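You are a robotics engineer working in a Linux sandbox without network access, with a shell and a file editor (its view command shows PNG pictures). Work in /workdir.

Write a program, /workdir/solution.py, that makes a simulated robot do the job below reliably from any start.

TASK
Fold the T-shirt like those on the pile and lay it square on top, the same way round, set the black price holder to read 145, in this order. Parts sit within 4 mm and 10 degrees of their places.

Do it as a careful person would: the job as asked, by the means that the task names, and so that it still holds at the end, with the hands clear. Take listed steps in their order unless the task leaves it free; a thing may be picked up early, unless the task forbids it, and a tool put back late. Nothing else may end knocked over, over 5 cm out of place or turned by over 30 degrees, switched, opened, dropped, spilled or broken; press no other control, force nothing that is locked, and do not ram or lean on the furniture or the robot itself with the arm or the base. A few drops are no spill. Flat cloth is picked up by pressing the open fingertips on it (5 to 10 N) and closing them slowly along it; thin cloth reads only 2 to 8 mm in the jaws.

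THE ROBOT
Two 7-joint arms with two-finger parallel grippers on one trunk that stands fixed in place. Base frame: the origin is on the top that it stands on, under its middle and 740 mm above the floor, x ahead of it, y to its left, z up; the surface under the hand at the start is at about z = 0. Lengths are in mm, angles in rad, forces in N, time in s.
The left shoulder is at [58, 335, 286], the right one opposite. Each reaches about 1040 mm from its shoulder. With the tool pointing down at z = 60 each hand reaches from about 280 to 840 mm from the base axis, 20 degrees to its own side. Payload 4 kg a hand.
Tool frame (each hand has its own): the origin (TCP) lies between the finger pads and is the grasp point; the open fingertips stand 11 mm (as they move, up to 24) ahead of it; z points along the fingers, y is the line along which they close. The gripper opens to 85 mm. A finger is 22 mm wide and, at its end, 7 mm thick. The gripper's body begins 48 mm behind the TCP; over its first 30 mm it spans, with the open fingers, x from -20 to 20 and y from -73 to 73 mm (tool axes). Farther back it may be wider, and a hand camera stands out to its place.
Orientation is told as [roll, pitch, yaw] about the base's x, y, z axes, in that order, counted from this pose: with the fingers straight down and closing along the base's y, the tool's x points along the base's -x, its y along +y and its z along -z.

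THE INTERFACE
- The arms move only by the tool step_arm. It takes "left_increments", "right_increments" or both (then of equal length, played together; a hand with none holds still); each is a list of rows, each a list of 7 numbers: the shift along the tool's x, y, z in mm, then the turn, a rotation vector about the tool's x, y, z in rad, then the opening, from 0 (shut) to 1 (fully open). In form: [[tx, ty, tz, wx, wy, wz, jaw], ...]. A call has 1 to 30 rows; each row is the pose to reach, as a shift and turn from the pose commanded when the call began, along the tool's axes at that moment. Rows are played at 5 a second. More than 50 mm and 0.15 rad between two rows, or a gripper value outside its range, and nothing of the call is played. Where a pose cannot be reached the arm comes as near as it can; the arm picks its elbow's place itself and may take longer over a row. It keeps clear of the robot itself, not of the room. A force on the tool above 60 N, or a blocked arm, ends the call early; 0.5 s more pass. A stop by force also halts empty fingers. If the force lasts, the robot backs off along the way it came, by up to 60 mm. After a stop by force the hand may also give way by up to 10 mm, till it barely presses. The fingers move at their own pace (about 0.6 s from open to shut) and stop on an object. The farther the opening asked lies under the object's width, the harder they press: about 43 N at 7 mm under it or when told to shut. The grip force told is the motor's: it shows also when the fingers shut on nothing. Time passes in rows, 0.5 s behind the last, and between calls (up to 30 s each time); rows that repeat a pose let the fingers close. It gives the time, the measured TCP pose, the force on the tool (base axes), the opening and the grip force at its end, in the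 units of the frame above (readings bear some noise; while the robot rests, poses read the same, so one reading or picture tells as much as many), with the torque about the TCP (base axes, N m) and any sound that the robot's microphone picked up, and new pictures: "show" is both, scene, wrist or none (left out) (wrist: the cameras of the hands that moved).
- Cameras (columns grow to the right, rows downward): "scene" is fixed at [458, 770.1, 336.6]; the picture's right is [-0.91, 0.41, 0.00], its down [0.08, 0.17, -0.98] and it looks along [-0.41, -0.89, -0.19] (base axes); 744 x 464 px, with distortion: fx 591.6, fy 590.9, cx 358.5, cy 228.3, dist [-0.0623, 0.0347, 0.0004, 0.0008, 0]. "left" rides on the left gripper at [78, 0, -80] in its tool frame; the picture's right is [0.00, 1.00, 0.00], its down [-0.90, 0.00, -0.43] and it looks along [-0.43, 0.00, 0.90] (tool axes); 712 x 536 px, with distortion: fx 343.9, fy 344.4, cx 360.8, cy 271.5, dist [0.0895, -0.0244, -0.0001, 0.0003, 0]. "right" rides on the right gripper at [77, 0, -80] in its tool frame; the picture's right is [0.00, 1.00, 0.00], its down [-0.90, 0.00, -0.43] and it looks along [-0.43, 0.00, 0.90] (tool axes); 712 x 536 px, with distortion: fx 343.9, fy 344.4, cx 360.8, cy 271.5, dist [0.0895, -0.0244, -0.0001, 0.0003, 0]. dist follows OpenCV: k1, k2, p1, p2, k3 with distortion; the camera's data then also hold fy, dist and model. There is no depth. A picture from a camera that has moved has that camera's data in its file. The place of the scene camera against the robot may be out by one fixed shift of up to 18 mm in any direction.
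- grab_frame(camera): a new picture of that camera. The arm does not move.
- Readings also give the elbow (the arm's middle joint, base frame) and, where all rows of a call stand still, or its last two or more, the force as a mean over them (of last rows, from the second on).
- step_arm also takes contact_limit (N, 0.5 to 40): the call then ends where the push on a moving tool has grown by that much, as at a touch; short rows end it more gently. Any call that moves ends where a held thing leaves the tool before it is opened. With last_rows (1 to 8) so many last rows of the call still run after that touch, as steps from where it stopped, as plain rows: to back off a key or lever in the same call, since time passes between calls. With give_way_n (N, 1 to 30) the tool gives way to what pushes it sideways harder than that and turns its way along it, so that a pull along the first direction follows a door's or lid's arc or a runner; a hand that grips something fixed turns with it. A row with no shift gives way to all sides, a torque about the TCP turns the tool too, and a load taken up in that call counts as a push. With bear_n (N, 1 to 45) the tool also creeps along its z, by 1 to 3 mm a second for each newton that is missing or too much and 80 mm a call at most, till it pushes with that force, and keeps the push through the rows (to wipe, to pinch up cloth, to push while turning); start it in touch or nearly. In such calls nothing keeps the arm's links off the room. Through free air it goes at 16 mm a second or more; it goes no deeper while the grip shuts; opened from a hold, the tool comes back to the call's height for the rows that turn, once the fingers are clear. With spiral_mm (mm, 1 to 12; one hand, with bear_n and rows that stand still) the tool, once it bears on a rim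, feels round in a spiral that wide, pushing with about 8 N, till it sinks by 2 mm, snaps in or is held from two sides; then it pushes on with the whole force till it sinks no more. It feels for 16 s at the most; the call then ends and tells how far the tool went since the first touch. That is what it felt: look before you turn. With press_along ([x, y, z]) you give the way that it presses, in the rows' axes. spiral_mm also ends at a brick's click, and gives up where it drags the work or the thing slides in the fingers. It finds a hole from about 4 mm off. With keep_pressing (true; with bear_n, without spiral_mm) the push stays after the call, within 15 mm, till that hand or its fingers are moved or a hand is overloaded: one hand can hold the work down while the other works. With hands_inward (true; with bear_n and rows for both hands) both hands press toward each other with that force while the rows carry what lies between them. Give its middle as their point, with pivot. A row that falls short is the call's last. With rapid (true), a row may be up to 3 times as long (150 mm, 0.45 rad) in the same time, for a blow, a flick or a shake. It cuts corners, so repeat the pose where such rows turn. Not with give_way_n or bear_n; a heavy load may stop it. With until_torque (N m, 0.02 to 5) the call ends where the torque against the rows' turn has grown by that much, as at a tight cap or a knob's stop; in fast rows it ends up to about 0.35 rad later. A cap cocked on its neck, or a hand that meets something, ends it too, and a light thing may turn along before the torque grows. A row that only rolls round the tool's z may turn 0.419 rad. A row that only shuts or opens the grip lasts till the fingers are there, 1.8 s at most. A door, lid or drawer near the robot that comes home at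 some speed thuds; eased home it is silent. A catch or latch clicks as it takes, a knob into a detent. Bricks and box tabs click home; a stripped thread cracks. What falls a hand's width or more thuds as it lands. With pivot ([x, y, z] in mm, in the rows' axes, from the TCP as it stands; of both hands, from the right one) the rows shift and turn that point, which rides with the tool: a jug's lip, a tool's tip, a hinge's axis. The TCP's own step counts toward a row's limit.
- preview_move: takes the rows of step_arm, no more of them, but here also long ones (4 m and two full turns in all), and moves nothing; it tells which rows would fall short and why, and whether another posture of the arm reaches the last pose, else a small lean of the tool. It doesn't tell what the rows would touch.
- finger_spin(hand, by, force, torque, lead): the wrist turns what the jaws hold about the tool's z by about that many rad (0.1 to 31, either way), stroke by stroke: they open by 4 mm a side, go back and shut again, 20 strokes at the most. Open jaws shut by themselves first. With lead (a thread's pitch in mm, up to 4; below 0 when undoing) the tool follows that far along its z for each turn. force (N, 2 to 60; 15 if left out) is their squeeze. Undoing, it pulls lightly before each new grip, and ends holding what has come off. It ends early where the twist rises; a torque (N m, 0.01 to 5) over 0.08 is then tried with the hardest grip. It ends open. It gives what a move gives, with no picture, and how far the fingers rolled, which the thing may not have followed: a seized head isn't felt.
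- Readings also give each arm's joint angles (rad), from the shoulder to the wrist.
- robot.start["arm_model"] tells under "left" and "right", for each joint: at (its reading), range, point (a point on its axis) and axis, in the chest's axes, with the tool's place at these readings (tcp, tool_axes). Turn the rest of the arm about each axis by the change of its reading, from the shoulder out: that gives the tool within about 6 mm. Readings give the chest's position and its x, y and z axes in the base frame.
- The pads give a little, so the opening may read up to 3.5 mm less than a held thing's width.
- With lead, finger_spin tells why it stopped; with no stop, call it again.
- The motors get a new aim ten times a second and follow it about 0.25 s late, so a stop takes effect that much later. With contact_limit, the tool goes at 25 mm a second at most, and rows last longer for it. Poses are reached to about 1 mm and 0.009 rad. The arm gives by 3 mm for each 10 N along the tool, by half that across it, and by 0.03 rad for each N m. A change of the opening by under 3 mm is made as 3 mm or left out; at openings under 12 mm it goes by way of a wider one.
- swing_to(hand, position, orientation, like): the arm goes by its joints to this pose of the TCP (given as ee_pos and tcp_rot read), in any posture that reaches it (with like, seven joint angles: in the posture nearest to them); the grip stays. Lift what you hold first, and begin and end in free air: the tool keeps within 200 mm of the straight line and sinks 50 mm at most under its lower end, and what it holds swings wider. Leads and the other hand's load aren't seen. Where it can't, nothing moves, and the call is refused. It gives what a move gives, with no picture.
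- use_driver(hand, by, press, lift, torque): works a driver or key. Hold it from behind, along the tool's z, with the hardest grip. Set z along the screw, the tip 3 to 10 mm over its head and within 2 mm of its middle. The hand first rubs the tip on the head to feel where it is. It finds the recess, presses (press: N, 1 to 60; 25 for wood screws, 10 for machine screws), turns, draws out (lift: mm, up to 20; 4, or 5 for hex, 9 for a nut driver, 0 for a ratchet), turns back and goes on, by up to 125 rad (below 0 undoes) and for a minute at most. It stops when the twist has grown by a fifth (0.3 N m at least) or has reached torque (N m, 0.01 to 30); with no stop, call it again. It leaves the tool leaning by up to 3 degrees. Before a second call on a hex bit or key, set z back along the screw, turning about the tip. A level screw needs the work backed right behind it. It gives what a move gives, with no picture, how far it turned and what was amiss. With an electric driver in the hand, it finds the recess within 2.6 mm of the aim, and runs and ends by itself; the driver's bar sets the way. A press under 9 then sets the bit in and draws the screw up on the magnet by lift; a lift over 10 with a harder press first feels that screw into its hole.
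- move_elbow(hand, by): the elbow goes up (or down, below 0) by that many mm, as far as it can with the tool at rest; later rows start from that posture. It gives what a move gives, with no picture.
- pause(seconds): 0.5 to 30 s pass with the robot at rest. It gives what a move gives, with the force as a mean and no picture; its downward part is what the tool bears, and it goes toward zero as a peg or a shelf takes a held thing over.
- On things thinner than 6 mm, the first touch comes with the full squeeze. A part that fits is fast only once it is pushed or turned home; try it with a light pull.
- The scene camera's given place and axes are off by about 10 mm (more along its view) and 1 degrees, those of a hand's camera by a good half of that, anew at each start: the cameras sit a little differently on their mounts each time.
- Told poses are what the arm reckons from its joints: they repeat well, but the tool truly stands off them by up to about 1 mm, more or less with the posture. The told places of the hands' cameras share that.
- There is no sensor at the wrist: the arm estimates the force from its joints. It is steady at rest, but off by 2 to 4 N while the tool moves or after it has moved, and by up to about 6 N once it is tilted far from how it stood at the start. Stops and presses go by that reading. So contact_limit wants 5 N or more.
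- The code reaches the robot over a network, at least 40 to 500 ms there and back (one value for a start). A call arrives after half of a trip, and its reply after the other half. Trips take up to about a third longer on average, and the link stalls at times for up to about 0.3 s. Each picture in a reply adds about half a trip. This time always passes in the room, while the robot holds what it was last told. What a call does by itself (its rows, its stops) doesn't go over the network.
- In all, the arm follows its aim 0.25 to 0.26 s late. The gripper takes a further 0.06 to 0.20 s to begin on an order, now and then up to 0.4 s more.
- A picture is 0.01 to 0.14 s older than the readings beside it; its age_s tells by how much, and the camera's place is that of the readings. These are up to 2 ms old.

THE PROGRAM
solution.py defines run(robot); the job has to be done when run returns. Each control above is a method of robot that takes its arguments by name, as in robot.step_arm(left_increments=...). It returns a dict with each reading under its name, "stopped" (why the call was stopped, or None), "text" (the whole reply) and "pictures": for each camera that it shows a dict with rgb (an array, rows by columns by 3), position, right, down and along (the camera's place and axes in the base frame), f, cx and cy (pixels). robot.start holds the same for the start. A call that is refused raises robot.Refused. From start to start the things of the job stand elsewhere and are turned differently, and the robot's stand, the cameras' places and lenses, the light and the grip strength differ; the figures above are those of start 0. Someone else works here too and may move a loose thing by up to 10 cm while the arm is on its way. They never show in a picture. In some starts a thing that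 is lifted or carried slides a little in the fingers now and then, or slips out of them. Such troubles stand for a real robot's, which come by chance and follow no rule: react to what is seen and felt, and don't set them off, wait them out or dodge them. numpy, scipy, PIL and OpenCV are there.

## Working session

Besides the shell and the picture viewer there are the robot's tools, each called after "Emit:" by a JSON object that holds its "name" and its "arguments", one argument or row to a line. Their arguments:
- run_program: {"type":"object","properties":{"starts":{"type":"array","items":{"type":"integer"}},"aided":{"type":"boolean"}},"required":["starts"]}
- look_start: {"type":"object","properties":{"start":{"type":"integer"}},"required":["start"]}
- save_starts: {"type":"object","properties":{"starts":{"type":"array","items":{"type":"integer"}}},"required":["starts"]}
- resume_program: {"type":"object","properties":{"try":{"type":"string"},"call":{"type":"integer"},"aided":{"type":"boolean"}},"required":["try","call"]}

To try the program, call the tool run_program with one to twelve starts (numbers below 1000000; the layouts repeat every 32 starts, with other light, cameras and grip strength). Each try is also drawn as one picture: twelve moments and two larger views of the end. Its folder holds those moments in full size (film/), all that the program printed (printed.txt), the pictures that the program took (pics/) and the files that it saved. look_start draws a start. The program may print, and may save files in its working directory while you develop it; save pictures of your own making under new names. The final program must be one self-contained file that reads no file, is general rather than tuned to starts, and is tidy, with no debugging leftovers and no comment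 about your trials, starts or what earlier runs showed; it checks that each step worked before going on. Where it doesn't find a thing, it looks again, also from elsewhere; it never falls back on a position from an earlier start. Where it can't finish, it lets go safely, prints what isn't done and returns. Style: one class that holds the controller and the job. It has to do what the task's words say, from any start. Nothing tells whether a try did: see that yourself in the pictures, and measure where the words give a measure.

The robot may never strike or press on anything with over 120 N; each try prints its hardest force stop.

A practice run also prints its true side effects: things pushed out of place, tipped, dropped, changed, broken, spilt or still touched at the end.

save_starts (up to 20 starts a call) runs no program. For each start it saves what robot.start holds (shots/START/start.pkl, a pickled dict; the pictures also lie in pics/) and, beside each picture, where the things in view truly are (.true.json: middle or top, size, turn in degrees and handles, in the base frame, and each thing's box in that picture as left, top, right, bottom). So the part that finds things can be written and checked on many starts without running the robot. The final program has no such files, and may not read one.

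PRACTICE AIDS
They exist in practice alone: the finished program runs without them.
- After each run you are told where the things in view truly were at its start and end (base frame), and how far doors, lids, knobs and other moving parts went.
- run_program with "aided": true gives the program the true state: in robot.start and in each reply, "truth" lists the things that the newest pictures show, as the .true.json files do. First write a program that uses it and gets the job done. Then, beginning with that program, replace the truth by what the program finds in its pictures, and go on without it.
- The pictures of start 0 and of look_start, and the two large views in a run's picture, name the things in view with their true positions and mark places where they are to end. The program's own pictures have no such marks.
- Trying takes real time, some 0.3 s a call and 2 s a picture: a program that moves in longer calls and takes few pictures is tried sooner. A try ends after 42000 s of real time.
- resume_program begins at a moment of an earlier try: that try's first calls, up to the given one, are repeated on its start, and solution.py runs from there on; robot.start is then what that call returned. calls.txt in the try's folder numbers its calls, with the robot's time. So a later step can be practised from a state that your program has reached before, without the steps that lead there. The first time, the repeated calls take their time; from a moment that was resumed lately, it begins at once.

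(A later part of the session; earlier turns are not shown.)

```bash
cd /workdir && sed -n 900,1370p dev/job.py
```

```text
        image = self.overhead(shots, PILE_TOP) * np.array(where)[..., None]
        blue, filled = is_blue(image), blue_patches(image, 5000)
        score, angle = self.rectangles(filled, -filled, *FOLDED)
        best = np.unravel_index(score.argmax(), score.shape)
        near = np.linalg.norm(GRID - GRID[best], axis=-1) < 190
        points, inside = GRID[near][::3], 2 * filled[near][::3] - 1

        def overlap(places):
            return np.array([np.clip((FOLDED - abs(local(points, p))).min(-1) / 6 + 0.5, 0, 1) @ inside for p in places])

        place = self.search(overlap, np.r_[GRID[best], angle[best]], [3, 3, 0.04], 5, 60)[0]
        within = local(GRID, place)
        if within[~blue & (abs(within) < FOLDED - 14).all(-1), 0].sum() > 0:
            place[2] += np.pi
        return np.r_[place[:2], wrap(place[2])], score[best]

    def locate_pile(self):
        """Looks at the pile from close by, and notes where it lies now."""
        shots = self.views(np.r_[self.pile[:2], PILE_TOP], self.pile[2] + np.pi * np.array([0.5, 1, 1.5]), 330, -0.25)
        pile, fit = self.find_pile(shots, np.linalg.norm(GRID - self.pile[:2], axis=-1) < 250) if shots else (None, 0)
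        note("pile", (self.pile, pile, fit, len(shots)))
        if fit > 0.8:
            self.pile = np.r_[pile[:2], self.pile[2] + wrap(2 * (pile[2] - self.pile[2])) / 2]
            self.boxes["pile"] = (*self.pile, *(FOLDED + 10), PILE_TOP + 4)

    def relief(self, shots):
        """Heights of the blue cloth on the pile, on PILE_GRID: where the pictures agree on its knit. 0 beside it."""
        grid, levels, images, scores = placed(PILE_GRID, self.pile), PILE_TOP + np.arange(-4, 70, 2.0), [], []
        for shot in shots:
            grey = np.log(shot["rgb"].mean(2) + 12)
            images.append(np.dstack([np.tanh((blurred(grey, 0.7) - blurred(grey, 2.5)) / 0.02), blue_patches(shot["rgb"], 20000)]))
        for z in levels:
            knit, blue = np.moveaxis([self.sample(shot, raised(grid, z), image) for shot, image in zip(shots, images)], -1, 0)
            knit = np.array([view / np.sqrt(blurred(view ** 2, 4) + 1e-3) for view in np.nan_to_num(knit)])
            scores.append(np.where(((blue > 0.5).sum(0) > 1) & ~(blue < 0.5).any(0), blurred(knit.sum(0) ** 2 - (knit ** 2).sum(0), 4), -99))
        return np.where(np.max(scores, 0) > -99, levels[np.argmax(scores, 0)], 0)

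    def find_collar(self, shots, heights):
        """The middle of the half ring of seams on top of the pile, from the pile's middle, and how clearly it shows."""
        points = raised(placed(PILE_GRID, self.pile), cv2.medianBlur(heights.astype(np.uint8), 15))
        grey = np.log([self.sample(shot, points).mean(-1) + 12 for shot in shots])
        grey = np.nansum(grey, 0) / np.maximum(np.isfinite(grey).sum(0), 1)
        slope = np.tensordot([1, 1j], np.gradient(blurred(grey, 0.8) - blurred(grey, 2.5)), 1)
        seams = cv2.erode((heights > 0).astype(np.uint8), np.ones((13, 13))) * slope ** 2 / (abs(slope) ** 2 + 0.004 ** 2)
        off = np.arange(-62, 63)[:, None] + 1j * np.arange(-62, 63)
        arc = ((abs(abs(off) - 51) < 11) & (off.real < -15)) * np.exp(2j * np.angle(off))
        score = (cv2.filter2D(seams.real, -1, arc.real) + cv2.filter2D(seams.imag, -1, arc.imag)) * (PILE_GRID[..., 0] > 60) / abs(arc).sum()
        return PILE_GRID[np.unravel_index(score.argmax(), score.shape)], score.max()

    def misfit(self):
        """By how much (mm) the shirt on the pile misses the size, place, smoothness or collar asked; below 0 is good."""
        self.grip(HANDS, 1.0)
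        top, yaws = np.r_[self.pile[:2], PILE_TOP], self.pile[2] + np.pi * np.array([0.5, 1, 1.5])
        shots = self.views(top, yaws, 330, -0.25) + self.views(top, yaws[::2], 330, 0.15)
        heights = self.relief(shots) if len(shots) > 1 else np.zeros(PILE_GRID.shape[:2])
        note("after", shots)
        if not heights.any():
            return np.inf
        points = PILE_GRID[heights > 0]
        sides = np.percentile(points[:, 1], [3, 97]) / 0.94
        low, high = np.percentile(heights[(abs(PILE_GRID + [25, 0]) < [65, 68]).all(-1)], [5, 97]) - PILE_TOP
        collar, clear = self.find_collar(shots, heights)
        misses = [*(abs(points).max(0) - FOLDED - 20), np.ptp(sides) - 2 * FOLDED[1] - 24, 8 - low, high - 52,
                  abs(collar[0] - 115) - 22, abs(collar[1]) - 20, 100 * (0.2 - clear)]
        note("misfit", np.array(misses))
        return max(misses)

    def find_edge(self, shots, y):
        """The x at which the table ends ahead of the robot, near this y."""
        strip = self.overhead(shots, 0.0)[:, abs(GRID[0, :, 1] - y) < 130]
        tint = np.log((strip[..., 0] + 8) / (strip[..., 2] + 8))
        wood = np.median(tint[(GRID[:, 0, 0] > 130) & (GRID[:, 0, 0] < 500)][tint[(GRID[:, 0, 0] > 130) & (GRID[:, 0, 0] < 500)] > 0])
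        like = (abs(tint - wood) < 0.3 * wood) | is_blue(strip)
        return GRID[np.cumsum((like.mean(1) - 0.5) * (GRID[:, 0, 0] > 200)).argmax(), 0, 0]

    def find_shirt(self, shots):
        """The cells of GRID that the loose shirt covers in all pictures, and their colours."""
        x, y, turn, hx, hy, top = self.boxes["pile"]
        corners = placed(ring(hx - 6, hy - 6, 0)[:, 0], np.array([x, y, turn]))
        votes, views = [], []
        for shot in shots:
            hull = cv2.convexHull(self.project(shot, raised(corners, top)).astype(np.int32))
            image = np.dstack([shot["rgb"], cv2.fillConvexPoly(np.zeros(shot["rgb"].shape[:2], np.uint8), hull, 255)])
            view = self.sample(shot, raised(GRID, 6.0), image)
            view[view[..., 3] > 0] = np.nan
            views.append(view[..., :3])
            votes.append(np.where(np.isnan(view[..., 0]), 0, 2 * blue_patches(view[..., :3], 200) - 1))
        mask = (np.sum(votes, 0) > 0) & ((abs(local(GRID, np.array([x, y, turn]))) - [hx, hy]).max(-1) > -10)
        found = patches(cv2.morphologyEx(mask.astype(np.uint8), cv2.MORPH_CLOSE, np.ones((3, 3))), 2500)
        return (found[0] if found else mask & False), np.array(views)

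    def glance(self, spots):
        """Pictures of the lane from above, for each hand from an x, a distance to its side and a height."""
        self.travel({h: np.array([x, self.lane + y * SIDE[h], z, SIDE[h] * np.pi / 2, -0.12, 0, 1]) for h, (x, y, z) in spots.items()})
        return [self.picture(h) for h in spots]

    def look(self, x=None):
        found = self.find_shirt(self.glance({h: (x or self.hem_x + 225 * self.ahead, 130, 400) for h in HANDS}))
        note("look", found)
        return found

    @staticmethod
    def shape(points):
        """1 at the points that lie on the flat shirt, else 0."""
        drawn = cv2.fillPoly(np.zeros((600, 600), np.uint8), [(SHIRT + [100, 300]).astype(np.int32)[:, ::-1]], 1)
        index = np.clip(points + [100, 300], 0, 599).astype(int)
        return drawn[index[..., 0], index[..., 1]]

    def find_hem(self, mask):
        """The place of the flat shirt that covers the cloth best, and grips at its hem's corners if both lie open."""
        def weight(points):
            hem = np.clip(1 - points[..., 0] / 120, 0, 1) * (0.5 + abs(points[..., 1]) / 153)
            rim = (points[..., 0] > -25) & (points[..., 0] < 170) & (abs(points[..., 1]) < 178)
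            return np.where(self.shape(points), 1 + hem, -2.0 * rim).astype(np.float32)

        coarse, cells = mask[::4, ::4].astype(np.float32), 4 * CELL * (np.moveaxis(np.indices((81, 81)), 0, -1) - 40)
        angles = np.arange(0, 2 * np.pi, 0.1)
        scores = np.array([cv2.filter2D(coarse, -1, weight(local(cells, np.array([0, 0, a])) + [200, 0]), borderType=cv2.BORDER_CONSTANT) for a in angles])
        best = np.unravel_index(scores.argmax(), scores.shape)
        points = GRID[::2, ::2][mask[::2, ::2]]
        place = self.search(lambda places: np.array([weight(local(points, np.r_[p[:2], p[2]]) + [200, 0]).sum() for p in places]),
                            np.r_[GRID[::4, ::4][best[1:]], angles[best[0]]], [4, 4, 0.04], 4, 60)[0]
        place = np.r_[placed([-200, 0], place), wrap(place[2])]
        wanted = placed([[0, 153], [0, -153]], place)
        corners = [self.corner(mask, heading(place[2] + side * 0.75 * np.pi), near) for side, near in zip((1, -1), wanted)]
        body = mask[(abs(local(GRID, place) - [120, 0]) < [110, 140]).all(-1)].mean()
        off = max(np.linalg.norm(point - near) for (point, _), near in zip(corners, wanted))
        note("hemfit", (round(body, 2), round(off), mask.sum() * 4 / 125000), place)
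        return place, corners if off < 62 and body > 0.88 else None

    def find_middle(self, mask, place):
        """The place of the flat shirt by its waist and neck, however its sleeves and hem lie; how uneven the neckline is."""
        near = np.linalg.norm(GRID[::2, ::2] - placed([200, 0], place), axis=-1) < 300
        points, covered = GRID[::2, ::2][near], mask[::2, ::2][near]
        x, y = local(points, place).T
        weight = (2.0 * covered - 1) * (x > 50) * ((abs(y) < 125) | (x < 225))
        best = self.search(lambda places: np.array([weight @ self.shape(local(points, p) + [200, 0]) for p in places]),
                           np.r_[placed([200, 0], place), place[2]], [8, 6, 0.04], 6, 60)[0]
        x, y = (local(GRID[mask], best) + [200, 0]).T
        ys, fits = np.arange(-76, 77, 2), []
        outline, wanted = np.array([x[abs(y - v) < 2].max(initial=0) for v in np.arange(-112, 113, 2)]), np.interp(abs(ys), *NECKLINE)
        for first in range(len(outline) - len(ys) + 1):
            off = outline[first:first + len(ys)] - wanted
            fits.append((abs(off - np.polyval(np.polyfit(ys, off, 1), ys)).mean(), 2 * first - 36))
        uneven, neck = min(fits)
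        waist = np.percentile(y[abs(x - 110) < 50], [2, 98]).mean()
        place = np.r_[placed([-90, waist], best), best[2] + (neck - waist) / 296]
        return np.r_[placed([-110, 0], place), place[2]], uneven

    @staticmethod
    def find_box(points, turn):
        """The rectangle, turned about so, that holds the cloth's points but for its tips.

        Gives its place and half sides, the share of it that is filled, and how far the tips stick out.
        """
        points, boxes = points if len(points) else np.zeros((1, 2)), []
        for trial in turn + np.arange(-0.3, 0.3, 0.01):
            low, high = np.percentile(local(points, np.array([0, 0, trial])), [3, 97], axis=0)
            boxes.append((np.r_[placed((low + high) / 2, np.array([0, 0, trial])), trial], (high - low) / 1.88))
        place, half = min(boxes, key=lambda box: box[1].prod())
        out = (abs(local(points, place)) - half).max(-1)
        return place, half, (out < 0).sum() * CELL ** 2 / (4 * half.prod() + 1), out.max()

    def flatness(self, mask, place):
        """Shares of the flat shirt's outline that are filled: each sleeve and shoulder, the collar and the body."""
        points = local(GRID, place)
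        inside, x, y = self.shape(points) > 0, points[..., 0], points[..., 1]
        parts = [y > 165, y < -165, (x > 345) & (y > 60), (x > 345) & (y < -60), (x > 345) & (abs(y) < 60), x < 250]
        return np.array([mask[inside & part].mean() for part in parts])

    @staticmethod
    def shows_print(mask, colours):
        inner = cv2.erode(mask.astype(np.uint8), np.ones((9, 9))) > 0
        light = np.fmin.reduce(colours[:, inner, 0] / (colours[:, inner, 2] + 10))
        return (light > 0.85).sum() * CELL ** 2 > 500

    def corner(self, mask, way, near=None, inset=16):
        """A grip at the cloth's farthest point in a direction: a point just inside of it, and the way in."""
        points = GRID[mask & (GRID[..., 0] < self.edge - 6)]
        if near is not None:
            points = points[np.linalg.norm(points - near, axis=1) < np.linalg.norm(points - near, axis=1).min() + 70]
        end = points[(points @ way).argmax()]
        points = points[np.linalg.norm(points - end, axis=1) < 50]
        inward = unit(points.mean(0) - end)
        depth = points @ inward
        return points[depth < depth.min() + 2 * inset].mean(0) * 0.5 + (end + inset * inward) * 0.5, inward

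    def choose_lane(self, y):
        """The y, near the given one, at which the flat shirt keeps clearest of the other things."""
        outline = np.concatenate([np.linspace(a, b, 6) for a, b in zip(SHIRT, SHIRT[1:])] + [[[x, y] for x in (380, 420) for y in (-235, 235)]])
        options = y + np.arange(-120, 121, 5)
        points = outline * [self.ahead, 1] + np.c_[np.full(len(options), self.hem_x), options][:, None]
        gaps = np.min([(abs(local(points, np.array(box[:3]))) - box[3:5]).max(-1) for box in self.boxes.values()], 0)
        return options[(np.exp(-gaps / 20).sum(1) + abs(options - y) / 100).argmin()]

    # ------------------------------------------------------------------ the price

    def find_holder(self, shots, where=True):
        """The rough place of the holder: a colourless bar on the warm colours of the table and boards."""
        image = self.overhead(shots, 14.0)
        warmth = (image[..., 0] - image[..., 2]) / (image.sum(-1) + 20)
        warmth /= np.median(warmth[image.sum(-1) > 60])
        grey = np.clip(1.6 - 2 * abs(warmth), 0, 1) * image.any(-1) * self.off_robot()
        score, angle = self.rectangles(grey, np.clip(2 * warmth - 0.6, 0, 1), 78, 25)
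        best = np.unravel_index((score * where).argmax(), score.shape)
        return np.r_[GRID[best], 31, angle[best], 0, 0]

    def find_board(self, shots):
        """The place of the brown board near the holder that the tiles stand on."""
        image = self.overhead(shots, 5.0)
        red = np.log((image[..., 0] + 8) / (image[..., 1] + 8))
        brown = np.clip((red - np.median(red[image.sum(-1) > 60])) / 0.06 - 0.7, 0, 1)
        score, angle = self.rectangles(brown, -brown, 85, 100)
        best = np.unravel_index((score - np.linalg.norm(GRID - self.holder[:2], axis=-1) / 1000).argmax(), score.shape)
        return np.r_[GRID[best], 6, angle[best], 0, 0]

    def find_tiles(self, shots, near):
        """Places of upright tiles: outlines at the height of their tops that all pictures show alike."""
        steps, angles = np.arange(-140, 140, 1.0), np.arange(0, np.pi, 0.13)
        grid = np.stack(np.meshgrid(near[0] + steps, near[1] + steps, indexing="ij"), -1)
        slopes = np.array([np.gradient(cv2.GaussianBlur(np.log(self.sample(shot, raised(grid, TILE_TOP)) + 12), (0, 0), 0.8), axis=(0, 1)) for shot in shots])
        seen, scores = np.isfinite(slopes).all((1, 4)).sum(0), []
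        for angle in angles:
            total = 0
            for way, hx, hy, y, weight in ((angle + np.pi / 2, 0.5, 15, 3, 1.0), (angle, 0.5, 2, 18, 0.5)):
                step = np.nan_to_num(np.linalg.norm(np.tensordot(heading(way), slopes, (0, 1)), axis=-1))
                step = ((step / (step + 0.08)).sum(0) / (seen + 1)).astype(np.float32)
                total += weight * np.minimum(*(cv2.filter2D(step, -1, self.bar(way + np.pi / 2, hy, hx, 1.0, side)) for side in (y, -y)))
            scores.append(total)
        score, angle = np.max(scores, 0), angles[np.argmax(scores, 0)]
        places = []
        for _ in range(len(PRICE) + 3):
            best = np.unravel_index(score.argmax(), score.shape)
            places.append(self.fit_edges(shots, TILE, np.r_[grid[best], TILE_TOP, angle[best], 0, 0], [2, 2, 0.5, 0.05, 0.001, 0.001])[0])
            score[np.linalg.norm(grid - grid[best], axis=-1) < 25] = -9
        return places

    def faces(self, shots, place):
        """The front of a tile in each picture that shows it well: 1 on the tile's colour, less on ink."""
        x, z = np.meshgrid(np.arange(-15, 15, 0.5), np.arange(-3, -40, -0.5))
        turn, faces = frames(place), []
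        for shot in shots:
            grey = self.sample(shot, place[:3] + np.stack([x, 0 * x - 3, z], -1) @ turn.T).sum(-1) + 10
            if unit(shot["position"] - place[:3]) @ turn[:, 1] < -0.3 and np.isfinite(grey).all():
                faces.append(np.minimum(grey / np.percentile(grey, 70), 1).astype(np.float32))
        return faces

    @staticmethod
    def likeness(face, digit):
        """How well (up to 1) a tile's front shows this digit, upright."""
        if face.std() < 0.06:
            return 0.0
        drawn = cv2.putText(np.zeros((200, 200), np.uint8), digit, (40, 160), cv2.FONT_HERSHEY_SIMPLEX, 5.5, 255, 28)
        x, y, width, height = cv2.boundingRect(drawn)
        scores = []
        for tall, wide in itertools.product((48, 54, 60), (0.55, 0.65, 0.8)):
            ink = cv2.resize(drawn[y:y + height, x:x + width], (int(wide * tall * width / height), tall), interpolation=cv2.INTER_AREA)
            ink = np.pad(ink, ((3, 3), ((48 - ink.shape[1]) // 2,) * 2)).astype(np.float32)
            scores.append(cv2.matchTemplate(np.pad(1 - face, ((4, 0), (0, 0))), ink, cv2.TM_CCOEFF_NORMED).max())
        return max(scores)

    def read(self, shots, place):
        """How surely the pictures show a digit of the price on a tile at this place, and which."""
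        faces = self.faces(shots, place)
        return max((sum(self.likeness(face, digit) for face in faces) / max(len(faces), 1.1), digit) for digit in PRICE)

    def hand_for(self, point):
        return min(HANDS, key=lambda h: abs(np.linalg.norm(point[:2] - self.shoulder[h][:2]) - 430))

    def views(self, target, yaws, distance, lean=0.0):
        """Pictures of a point from several sides, by the hand that holds a tile or else suits it best."""
        hand = max(HANDS, key=lambda h: (self.holds([h]), h == self.hand_for(target)))
        self.stand_by(OTHER[hand])
        ahead = bearing(target - self.shoulder[hand])
        yaws = sorted(wrap(np.array(yaws) - ahead) + ahead, key=lambda yaw: yaw * np.sign(ahead - self.pose(hand)[3] + 1e-6))
        return [shot for yaw in yaws for shot in self.view(hand, target, yaw, distance, lean)]

    def stand_by(self, hand):
        if np.linalg.norm(self.pose(hand)[:3] - self.rest(hand)[:3]) > 20:
            self.travel({hand: self.rest(hand)})

    def rest(self, hand):
        return np.r_[self.shoulder[hand][:2] + [330, SIDE[hand] * 150], 330, 0, 0, 0]

    def fronts(self, place):
        """Slanting pictures of the fronts of tiles that stand round this place and are turned like it."""
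        front = -frames(place)[:, 1]
        return self.views(place[:3] + 85 * front - 25 * UP, bearing(front) + np.array([-1.0, 0, 1.0]), 200, -0.2)

    def locate_holder(self):
        """Finds the holder from close by: where it last stood, else near there, else anywhere on the table."""
        for reach in (0, 150, 2000):
            near = np.linalg.norm(GRID - self.holder[:2], axis=-1) < max(reach, 150)
            rough = self.find_holder(self.survey(30), near) if reach else self.holder
            shots = self.views(rough[:3], rough[3] + np.pi * np.array([0, 0.5, 1, 1.5]), 190)
            starts = (rough, self.find_holder(shots, near)) if shots else ()
            place, fit = max((self.fit_edges(shots, HOLDER, start, [3, 3, 2, 0.04, 0.03, 0.05]) for start in starts), key=lambda f: f[1], default=(rough, 0))
            note("holder", (place, fit))
            if fit > 0.36:
                self.holder = self.facing(place, self.holder[3])
                return True
        return False

    @staticmethod
    def facing(place, yaw):
        """The place of a thing that is alike from both sides, turned as near to yaw as it can be."""
        turns = np.round((yaw - place[3]) / np.pi)
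        return np.r_[place[:3], place[3] + turns * np.pi, place[4:] * (-1) ** turns]

    def locate_tiles(self, digits):
        """The places of these digits' tiles, as far as they stand on or near the board."""
        shots = self.views(self.board[:3] + 30 * UP, self.board[3] + np.pi * np.array([0, 0.5, 1, 1.5]), 270, -0.15)
        places = self.find_tiles(shots, self.board) if shots else []
        places = [place for place in places if (abs(local(place, self.holder[[0, 1, 3]])) > [85, 25]).any()]
        places = [self.facing(place, places[0][3] + turn) for turn in (0, np.pi) for place in places]
        found = {}
        for first in sorted(places[::len(places) // 2 or 1], key=lambda place: -self.read(shots, place)[0]):
            if not set(digits) <= set(found):
                shots += self.fronts(first)
                readings = sorted(((*self.read(shots, place), place) for place in places), key=lambda reading: reading[0])
                note("read", [(round(r[0], 2), r[1], r[2][:2].round().tolist()) for r in readings[::-1][:5]])
                found = {digit: place for sure, digit, place in readings if sure > 0.66 and digit in digits}
        return found

    def seat(self, digit):
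        """The place of a digit's tile when it is in the holder."""
        return np.r_[self.holder[:3] + frames(self.holder) @ [PITCH * (PRICE.index(digit) - 1), 0, TILE_HEIGHT - SLOT_DEPTH], self.holder[3:]]

    @staticmethod
    def holding(place, yaw, lean):
        """The pose of a hand that holds a tile at a place by its faces, with this yaw and lean against it."""
        turn = frames(place)
        return as_pose(place[:3] - TILE_GRIP * turn[:, 2], turn @ axes([0, 0, 0, yaw, lean, 0]), place[3] + yaw)

    def choose_hold(self, tile, seat):
        """The hand, yaw and lean with which a tile is best taken from its place to its seat."""
        options = []
        for hand, yaw, lean in itertools.product(HANDS, np.pi * np.arange(-2, 3), np.arange(-0.6, 0.61, 0.1)):
            poses = np.array([self.holding(tile, yaw, lean), self.holding(seat, yaw, lean)])
            poses = np.r_[poses, poses + [0, 0, 70, 0, 0, 0]]
            roll = self.posture(hand, poses)[5]
            options.append((self.strain_of(hand, poses).max() + 20 * abs(lean) + abs(roll).max() + 50 * (hand != self.hand_for(tile)), hand, yaw, lean))
        return min(options)[1:]

    def missing(self):
        """The digits that the holder doesn't show in their seats."""
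        shots = self.fronts(self.seat(PRICE[1]))
        readings = {digit: self.read(shots, self.seat(digit)) for digit in PRICE}
        note("seated", readings)
        return [digit for digit, (sure, seen) in readings.items() if sure < 0.5 or seen != digit]

    def take_tile(self, hand, pose):
        """Grips a tile by its faces and draws it out of its stand, if it is there."""
        up = np.r_[UP, 0, 0, 0]
        self.travel({hand: np.r_[pose + 70 * up, 0.3]})
        self.move({hand: pose + (TILE_GRIP + 12) * up})
        if self.move({hand: pose}, speed=25, contact_limit=9):
            self.grip([hand], 0.0)
        if abs(self.now[hand + "_finger_gap"] - 6) > 1:
            self.grip([hand], 0.3)
        self.move({hand: pose + 20 * up}, speed=50)
        self.move({hand: pose + 80 * up})
        return self.holds([hand])

    def put_tile(self, hand, pose, out):
        """Lowers the held tile till it touches and loosens the grip. While the tile then stands too high, feels for the slot."""
        def above(height):
            return {hand: pose + np.r_[height * out, 0, 0, 0]}

        self.move({hand: pose + np.r_[80 * UP, 0, 0, 0]}, above(SLOT_DEPTH + 26))
        note("tile", hand)
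        if not self.holds([hand]):
            return False
        if self.move(above(-5), speed=25, contact_limit=7):
            self.move(above(70))
            return False
        note("short", (self.pose(hand) - pose)[:3])
        for _ in range(3):
            self.grip([hand], 0.16)
            self.move(above(TILE_GRIP + 5), speed=60)
            self.grip([hand], 0.0)
            if not self.holds([hand]):
                break
            self.grip([hand], 0.16)
            self.move(above(SLOT_DEPTH), speed=60)
            self.grip([hand], 0.0)
            self.move(*[above(SLOT_DEPTH)] * 3, bear_n=7, spiral_mm=6, press_along=(-out @ self.tool(hand)[1]).tolist())
            note("spiral", (self.pose(hand) - pose)[:3])
            pose = self.pose(hand) - np.r_[((self.pose(hand) - pose)[:3] @ out) * out, 0, 0, 0]
        self.grip([hand], 0.25)
        self.move(above(70))
        return True

    def insert(self, tile, digit):
        """Takes a tile from its place to its seat; finds the holder anew where the seat isn't felt."""
        tile = np.r_[tile[:3], self.holder[3] + wrap(tile[3] - self.holder[3]), tile[4:]]
        hand, yaw, lean = self.choose_hold(tile, self.seat(digit))
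        if not self.take_tile(hand, self.holding(tile, yaw, lean)):
            return False
        for _ in range(3):
            if self.put_tile(hand, self.holding(self.seat(digit), yaw, lean), frames(self.holder)[:, 2]):
                return True
            if not self.holds([hand]) or not self.locate_holder():
                break
        if self.holds([hand]):
            self.put_tile(hand, self.holding(tile, yaw, lean), UP)
        return False

    def set_price(self):
        """Puts the tiles into the holder one by one, looking anew before each, till it reads the price."""
        self.boxes["pile"] = (*self.boxes["pile"][:5], PILE_TOP + 50)
        del self.boxes["board"], self.boxes["holder"]
        missing, failures = list(PRICE), 0
        while failures < 5 and self.locate_holder():
            tiles = self.locate_tiles(missing)
            note("tiles", tiles)
            if tiles and len(missing) == len(PRICE):
                self.holder = self.facing(self.holder, next(iter(tiles.values()))[3])
            digit = min(tiles, key=lambda d: np.linalg.norm(tiles[d][:2] - self.holder[:2]), default=None)
            if digit and self.insert(tiles[digit], digit):
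                missing.remove(digit)
            else:
                failures += 1
                if not digit:
                    self.board = self.find_board(self.survey(15 * failures))
            if not (missing and digit) and self.locate_holder():
                missing = self.missing()
                if not missing:
                    return True
        return False

    # ------------------------------------------------------------------ the job

    def map_table(self, shots):
        """Notes the things to keep clear of, and chooses the lane in which the shirt is folded."""
        self.pile, fit = self.find_pile(shots)
        self.boxes["pile"] = (*self.pile, *(FOLDED + 10), PILE_TOP + 4)
        self.holder = self.find_holder(shots)
        self.board = self.find_board(shots)
        self.boxes["holder"] = (*self.holder[[0, 1, 3]], 78, 25, 35)
        self.boxes["board"] = (*self.board[[0, 1, 3]], 75, 100, TILE_TOP + 2)
        mask = self.find_shirt(shots)[0]
        if fit < 0.75 or not mask.any():
            return False
        y = GRID[mask][:, 1].mean()
        self.ahead, self.edge = -np.sign(np.cos(self.pile[2])), self.find_edge(shots, y)
        if self.ahead > 0:
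            self.hem_x = np.clip(self.edge - 410, 145, 200)
        else:
            # A pile faces the shop, so there may be a wall at the edge beyond its collars.
            self.hem_x, self.wall = min(self.edge - 50, 720), self.edge
        self.lane = self.choose_lane(y)
        note("map", (self.pile, fit, self.edge, self.lane))
        return True

    def run(self):
        if not any(self.map_table(self.survey(shift)) for shift in (0, 50)):
            print("Not done: the shirt or its pile was not found, so nothing was folded and the price is not set.")
        elif not self.fold_shirt():
            print("Not done: the shirt does not lie folded on the pile, and the price is not set.")
        elif not self.set_price():
            print("Not done: the holder does not read", PRICE)
        self.put_down()
        self.travel({h: np.r_[self.rest(h), 1.0] for h in HANDS})


def run(robot):
    Job(robot).run()
```

```bash
cd /workdir && for f in dev/rig.py dev/exp.py dev/build.py dev/ed.py dev/t20.py dev/t22.py dev/t23.py dev/t19.py; do echo "=== $f"; cat $f; done; ls runs | tail -20; du -sh runs; df -h . | tail -1
```

```text
=== dev/rig.py
"""dev harness: logging, pickled pictures, resume support"""
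import numpy as np, cv2, os, time, pickle, json, builtins, sys
import job
from job import *
np.set_printoptions(suppress=True,linewidth=200,precision=2)
def log(*a,**k):
    with open('log.txt','a') as f: builtins.print(*a,file=f)
job.print=log
def start_no():
    return int(os.getcwd().split('start')[-1].split('_')[0])
class Dev(Job):
    def __init__(s,robot):
        resumed='arm_model' not in robot.start
        if resumed:
            st=pickle.load(open('/workdir/shots/1/start.pkl','rb'))
            robot.start['arm_model']=st['arm_model']; robot.start.setdefault('chest position',st['chest position'])
        s.n=0; s.quiet=False; s.t0=time.time()
        Job.__init__(s,robot)
        if resumed: s.jaw={h:(0. if s.now[h+'_grasp_force']>5 else min(1,s.now[h+'_finger_gap']/85)) for h in HANDS}
    def call(s,name,**kw):
        t=time.time(); r=Job.call(s,name,**kw); s.n+=1
        if r.get('truth'): s.truth=r['truth']
        for cam,c in (r.get('pictures') or {}).items():
            pickle.dump((c,r.get('truth'),{k:v for k,v in s.now.items() if k not in('pictures','truth','text')}),open(f'm{s.n:03d}_{cam}.pkl','wb'))
        if s.quiet: return r
        extra=[l for l in r['text'].split('\n') if not any(l.startswith(k) for k in('clock','left_','right_','chest','left joints','right joints'))]
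        hs=[h for h in HANDS if h+'_increments' in kw or kw.get('hand')==h]
        log(f"[{s.n}] {name[:4]} t={r.get('clock')} T={time.time()-s.t0:.0f}",*(f"{h[0]}{s.pose(h)[:3].round().astype(int).tolist()}{s.pose(h)[3:].round(2).tolist()} F{np.round(s.now[h+'_contact_force']).astype(int).tolist()} g{s.now[h+'_finger_gap']}".replace(' ','') for h in hs),r['stopped'] or '',' | '.join(extra)[:300] if name!='grab_frame' else kw['camera'])
        return r
def ortho(c,z=4,x0=50,x1=650,y0=-600,y1=250,s=1.):
    XX,YY=np.meshgrid(np.arange(x0,x1,s),np.arange(y0,y1,s),indexing='ij')
    uv=Job.project(c,np.stack([XX,YY,XX*0+z],-1)).astype(np.float32)
    return cv2.remap(c['rgb'],uv[...,0],uv[...,1],cv2.INTER_LINEAR)
def boxes_from(truth):
    B={}
    for i,t in enumerate(truth):
        if 'size' in t and t['name'] in('price holder','number tile','folded t-shirt','number board'):
            B[t['name']+str(i)]=(*t['centre'][:2],np.radians(t['yaw']),t['size'][0]/2,t['size'][1]/2,t['foot_top_z'][1] if t['name']!='number board' else 6)
    return B
def offline(s):
    from plotlay import things
    class R: pass
    r=R(); r.start=pickle.load(open(f'/workdir/shots/{s}/start.pkl','rb')); b=Job(r); b.boxes.update(boxes_from(things(s))); return b
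def show(pl):
    return f'cost {pl[0]:.1f} worst {pl[1]:.1f} '+' ; '.join(h[0]+' '+' '.join(str(w[h][3:].round(2).tolist()).replace(' ','') for w in pl[2]) for h in pl[2][0])
def look(b,name):
    b.travel({'right':np.array([330,-330,400,-1.57,0,0.15,1]),'left':np.array([400,100,360,-.5,0,0,1])})
    c=b.picture('right'); cv2.imwrite(name+'.png',ortho(c)[...,::-1]); own(b); return c
def own(b):
    for t in b.truth:
        if t['name']=='blue t-shirt': log('own',np.array(t['own_corners']).astype(int).tolist(),'neck',t['neck'],'open',t['lies_open'],'top',t['top_z'],'corners',np.array(t['corners']).astype(int).tolist()); return t
def fold(p,q,hgt,lead=.4,z0=0,z1=14):
    p,q=np.array(p,float),np.array(q,float); d=unit(q-p)
    return [aim(p,z0+75),aim(p,z0,free=(.05,.6,.05)),aim(p+(q-p)*.15,hgt*.7+z0),aim((p+q)/2,hgt+z0),aim(p+(q-p)*.85,hgt*.7+z1/2,lean=-d*lead*.7),aim(q,z1,lean=-d*lead),aim(q+d*20,z1+80,lean=-d*lead)]
def lookpile(b,name,c=(383,67)):
    b.travel({'left':np.array([c[0],c[1]-60,400,-1.57,0,0.15,1]),'right':np.array([400,-400,360,0,0,0,1])})
    c=b.picture('left'); cv2.imwrite(name+'.png',ortho(c,z=80,x0=150,x1=600,y0=-200,y1=330,s=.7)[...,::-1]); own(b); return c

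def setup(b,S=None):
    if S is None: S=b.survey()
    pickle.dump((S,b.mount),open('survey.pkl','wb')); return b.map_table(S)
def resume_setup(b,run):
    S,b.mount=pickle.load(open(f'/workdir/runs/{run}_start{start_no()}/survey.pkl','rb')); return setup(b,S)
def snap(b,name,mv,grips=()):
    m,v=mv; im=np.nan_to_num(np.nanmean(v,0)).astype(np.uint8)[...,::-1].copy(); P=lambda p:(int((p[1]+820)/2),int((p[0]+80)/2))
    cv2.drawContours(im,cv2.findContours(m.astype(np.uint8),0,1)[0],-1,(255,255,255),1)
    for p,n in grips: cv2.line(im,P(p-17*n),P(p+17*n),(0,0,255),2)
    t=[t for t in getattr(b,'truth',[]) if t['name']=='blue t-shirt']
    for k,c in enumerate(t[0]['own_corners'] if t else []): cv2.circle(im,P(c),3,[(0,255,255),(0,160,255),(255,0,255),(255,160,255)][k],-1)
    cv2.putText(im,f'{start_no()} {name}',(130,62),0,.45,(255,255,255))
    b.snaps=getattr(b,'snaps',0)+1
    cv2.imwrite(f's{b.snaps:02d}.png',im[50:370,125:445]); pickle.dump((m,v.astype(np.float16)[:,40:400,100:480],t,name),open(f's{b.snaps:02d}.pkl','wb'))

import warnings; warnings.simplefilter('ignore')
CUR={}
def _note(kind,a=None,c=None):
    b=CUR.get('b')
    if kind in('pick','carry'):
        if a[1]>8 or kind=='pick': log(kind,show(a)[:260])
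    elif kind in('look','trail'): snap(b,kind,a,c or ())
    elif kind=='after':
        b.cycle=getattr(b,'cycle',0)+1; pickle.dump((a,b.pile,getattr(b,'truth',None)),open(f'after{b.cycle}.pkl','wb')); log('AFTER',b.n,int(time.time()-b.t0))
        if getattr(b,'truth',None): verdict(b)
    elif kind=='cycle': log('CYCLE',a,b.n,int(time.time()-b.t0))
    elif kind in('apex','hem','quarter','grips','shoulders'):
        log('DO',kind); f=f's{b.snaps:02d}.png'; im=cv2.imread(f); P=lambda p:(int((p[1]+820)/2)-125,int((p[0]+80)/2)-50)
        for p,n in c: cv2.line(im,P(p-17*n),P(p+17*n),(0,0,255),2)
        cv2.putText(im,kind,(100,12),0,.45,(255,255,0)); cv2.imwrite(f,im)
    elif kind in('strip','packet'):
        log(kind.upper(),a); f=f's{b.snaps:02d}.png'; im=cv2.imread(f); q=placed(ring(*a[1],0)[:,0,:2],c); cv2.polylines(im,[np.c_[(q[:,1]+820)/2-125,(q[:,0]+80)/2-50].astype(np.int32)],True,(0,255,0)); cv2.imwrite(f,im)
    elif kind=='tile':
        tcp,T=b.tool(a); L=[t for t in b.now.get('truth') or getattr(b,'truth',[]) if t['name']=='number tile']
        if L: t=min(L,key=lambda t:np.linalg.norm(t['centre']-tcp)); log('INHAND',((t['centre']-tcp)@T).round(1),t['yaw'],t['tilt'],b.now[a+'_finger_gap'])
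    elif kind=='scene':
        if getattr(b,'film',0): b.call('grab_frame',camera='scene')
    elif kind=='hemfit':
        log('FIT',a)
        if b is not None and getattr(b,'snaps',0):
            f=f's{b.snaps:02d}.png'; im=cv2.imread(f); q=placed(SHIRT,c); cv2.polylines(im,[np.c_[(q[:,1]+820)/2-125,(q[:,0]+80)/2-50].astype(np.int32)],True,(0,255,0)); cv2.imwrite(f,im)
    else: log(kind.upper(),a)
job.note=_note
_init=Dev.__init__
def _i(s,robot): _init(s,robot); CUR['b']=s
Dev.__init__=_i

def verdict(b):
    t=[t for t in b.truth if t['name']=='blue t-shirt'][0]; P=max((t for t in b.truth if t['name']=='folded t-shirt'),key=lambda t:t['centre'][2])
    a=np.radians(P['yaw']+90); a=b.pile[2]+wrap(2*(a-b.pile[2]))/2; pl=np.r_[P['centre'][:2],a]
    log('VERDICT corners',local(np.array(t['corners']),pl).round().tolist(),'own',local(np.array(t['own_corners']),pl).round().tolist(),'neck',local(np.array(t['neck']),pl).round().tolist(),t['neck'][2],'top',t['top_z'],'pile',P['centre'],P['yaw'])
def pilepics(b):
    b.grip(HANDS,1.0); b.stand_by('right'); out=[]
    for yaw,lean in((b.pile[2]+np.pi/2,0),(b.pile[2]+np.pi,-.6),(b.pile[2]-np.pi/2,-.6)):
        out+=b.view('left',np.r_[b.pile[:2],85],yaw,300,lean)
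    verdict(b); return out
def run_no(): return int(os.getcwd().split('/')[-1][:3])
=== dev/exp.py
from rig import *
class Late(Exception): pass
class Run(Dev):
    def survey(s,shift=0.):
        S=Dev.survey(s,shift)
        if not os.path.exists('survey.pkl'): pickle.dump((S,s.mount),open('survey.pkl','wb'))
        return S
    def lay_out(s):
        if time.time()-s.t0>6000: raise Late
        r=Dev.lay_out(s); log('LAID',bool(r),s.n,int(time.time()-s.t0)); return r
    def set_price(s):
        r=Dev.set_price(s); log('PRICE',r,s.n,int(time.time()-s.t0)); return r
def run(robot):
    b=Run(robot)
    try: b.run()
    except Late: log('LATE')
=== dev/build.py
"""job.py without its development hooks -> solution.py"""
import re,sys
s=open('/workdir/dev/job.py').read()
s=s.replace('def note(*a):\n    pass\n\n\n','')
s=re.sub(r'\n *note\(.*','',s)
assert 'note(' not in s
compile(s,'solution.py','exec'); open(sys.argv[1] if len(sys.argv)>1 else '/workdir/solution.py','w').write(s)
=== dev/ed.py
"""tiny editing helpers for job.py"""
P='/workdir/dev/job.py'; S=[open(P).read()]
def cut(a,b,new):
    s=S[0]; assert s.count(a)==1,(a,s.count(a)); i=s.index(a); j=s.index(b,i+1) if b else len(s); S[0]=s[:i]+new+s[j:]
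def rep(a,b):
    assert S[0].count(a)==1,(a,S[0].count(a)); S[0]=S[0].replace(a,b)
def save(): compile(S[0],P,'exec'); open(P,'w').write(S[0])
=== dev/t20.py
import glob
from rig import *
job.note=lambda *a:None
class R: pass
r=R(); r.start=pickle.load(open('/workdir/shots/1/start.pkl','rb')); print(r.start['arm_model']['right']['range'])
def samples():
  for f in sorted(glob.glob('/workdir/runs/0*/survey.pkl')):
    T=[t for g in sorted(glob.glob(f[:-10]+'m0[01]*.pkl'))[:10] for t in pickle.load(open(g,'rb'))[1] or []]
    H=[t for t in T if t['name']=='price holder']; B=[t for t in T if t['name']=='number board']
    if H: yield f.split('/')[-2],pickle.load(open(f,'rb'))[0],H[0],B[0] if B else None
if __name__=='__main__':
  for n,S,H,B in samples():
    b=Job(r); b.holder=b.find_holder(S); e=np.linalg.norm(b.holder[:2]-H['centre'][:2]); b.holder[:2]=H['centre'][:2]; bd=b.find_board(S)
    t0=time.time(); q=b.fit_edges(S,HOLDER,np.r_[H['centre'][:2],31,np.radians(H['yaw']),0,0],[3,3,2,.04,.03,.05])[1]
    print(n,round(e),round(np.linalg.norm(bd[:2]-B['centre'][:2])) if B else None,round(q,2),round(time.time()-t0,1),end=' | ')
=== dev/t22.py
from t20 import *
sys.path.insert(0,'..')
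from tools_mont import mont
def relative(b,S,z):
    maps=np.log(np.array([b.sample(s,raised(GRID,z)) for s in S])+8)
    table=(abs(GRID-[320,-200])<[220,600]).all(-1)
    maps-=np.nanmedian(maps[:,table],1)[:,None,None]
    st=np.sort(maps,0); n=np.isfinite(st).sum(0,keepdims=True)
    return np.take_along_axis(st,(2*n)//3,0)[0]
if __name__=='__main__':
  ims=[]
  for n in ('048_start218','048_start200','048_start192','047_start166'):
    S,M=pickle.load(open(f'/workdir/runs/{n}/survey.pkl','rb')); b=Job(r); m=relative(b,S,8.)
    ims+=[np.clip(np.exp(np.nan_to_num(m,nan=-9))*170,0,255).astype(np.uint8)[...,::-1].copy(),cv2.cvtColor(np.clip(np.nan_to_num(m[...,2]-m[...,0])*200+100,0,255).astype(np.uint8),cv2.COLOR_GRAY2BGR)]
  mont(ims,'/workdir/view/a.jpg',2,700)
  d='/workdir/runs/048_start200/'; M=pickle.load(open(d+'survey.pkl','rb'))[1]
  P=[pickle.load(open(glob.glob(d+f'm{k:03d}_*.pkl')[0],'rb')) for k in [443, 445, 447, 450, 452, 456, 458, 460, 463, 465]]
  S=[b.mounted(p[0],M['right']) for p in P]; T=[t for t in P[2][1] if t['name']=='number tile']; print([(t['centre'],t['yaw'],t['tilt']) for t in T])
  pl=b.find_tiles(S[:4],np.array([343,-557.])); print(np.array(pl)); ims=[]
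  for p in pl[:3]:
    p=b.facing(p,1.6); F=b.faces(S,p); print([[round(float(b.likeness(f,g)),2) for g in PRICE] for f in F]); ims+=[cv2.cvtColor((f*255).astype(np.uint8),cv2.COLOR_GRAY2BGR) for f in F]+[np.zeros((74,60,3),np.uint8)]*(5-len(F))
  mont(ims,'/workdir/view/b.jpg',15,90)
=== dev/t23.py
from t20 import *
sys.path.insert(0,'..')
from tools_mont import mont
def tile_sets():
  for d in sorted(glob.glob('/workdir/runs/04[48]_*')):
    L=open(d+'/log.txt').read().split('\n'); I=[k for k,l in enumerate(L) if l.startswith('TILES')]
    if not I: continue
    h=[k for k,l in enumerate(L[:I[0]]) if l.startswith('HOLDER')][-1]
    N=[int(l[1:l.index(']')]) for l in L[h:I[0]] if ' grab ' in l]; M=pickle.load(open(d+'/survey.pkl','rb'))[1]
    F=[glob.glob(d+f'/m{k:03d}_*.pkl')[0] for k in N]; P=[pickle.load(open(f,'rb')) for f in F]
    T=[t for p in P[:4] for t in p[1] if t['name']=='number tile']; T=list({tuple(t['centre']):t for t in T}.values())
    yield d[-8:],[Job.mounted(p[0],M[f.split('_')[-1][:-4]]) for p,f in zip(P,F)],T
if __name__=='__main__':
  b=Job(r); acc={g:[] for g in PRICE}
  for n,S,T in tile_sets():
    out=[]
    for t in T:
        p=np.r_[t['centre'][:2],64,np.radians(t['yaw']),0,0]
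        if t['tilt']>5: p[0]-=8
        p,q=b.fit_edges(S[:4],TILE,p,[2,2,.5,.05,.001,.001]); p2,q2=b.fit_edges(S[:4],TILE,p,[1,1,.5,.02,.001,.15])
        mid=p2[:3]-29*frames(p2)[:,2]; out.append(f"{t['tilt']}/{np.degrees(p2[5]):.0f} e{(mid-t['centre']).round(1)} {q:.2f}>{q2:.2f}")
        s,g=b.read(S,p2)
        if s>.7: acc[g]+=b.faces(S,p2)
    print(n,*out)
  pickle.dump(acc,open('faces.pkl','wb')); ims=[]
  for g in PRICE:
    m=cv2.resize((np.median(acc[g],0)*255).astype(np.uint8),None,fx=8,fy=8); m=cv2.cvtColor(m,cv2.COLOR_GRAY2BGR)
    for k in range(0,600,80): cv2.line(m,(k,0),(k,600),(0,0,255)); cv2.line(m,(0,k),(480,k),(0,0,255))
    ims.append(m)
  mont(ims,'/workdir/view/a.jpg',3,480)
=== dev/t19.py
import glob
from rig import *
job.note=lambda k,a=None,c=None: k=='misfit' and print(a)
b=Job.__new__(Job); b.grip=lambda *a:0
for f in sorted(glob.glob(f'/workdir/runs/{sys.argv[1]}*/after*.pkl')):
    S,b.pile,T=pickle.load(open(f,'rb')); Q=[S,[]]; b.views=lambda *a:Q.pop(0); print(f[-18:-4],end=' '); b.misfit()
047_start170
047_start171
047_start172
047_start174
047_start175
047_start176
047_start177
047_start181
048_start192
048_start193
048_start195
048_start200
048_start203
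048_start207
048_start210
048_start212
048_start214
048_start217
048_start218
048_start221
8.9G	runs
/dev/vda        252G   11G   71G  14% /
```

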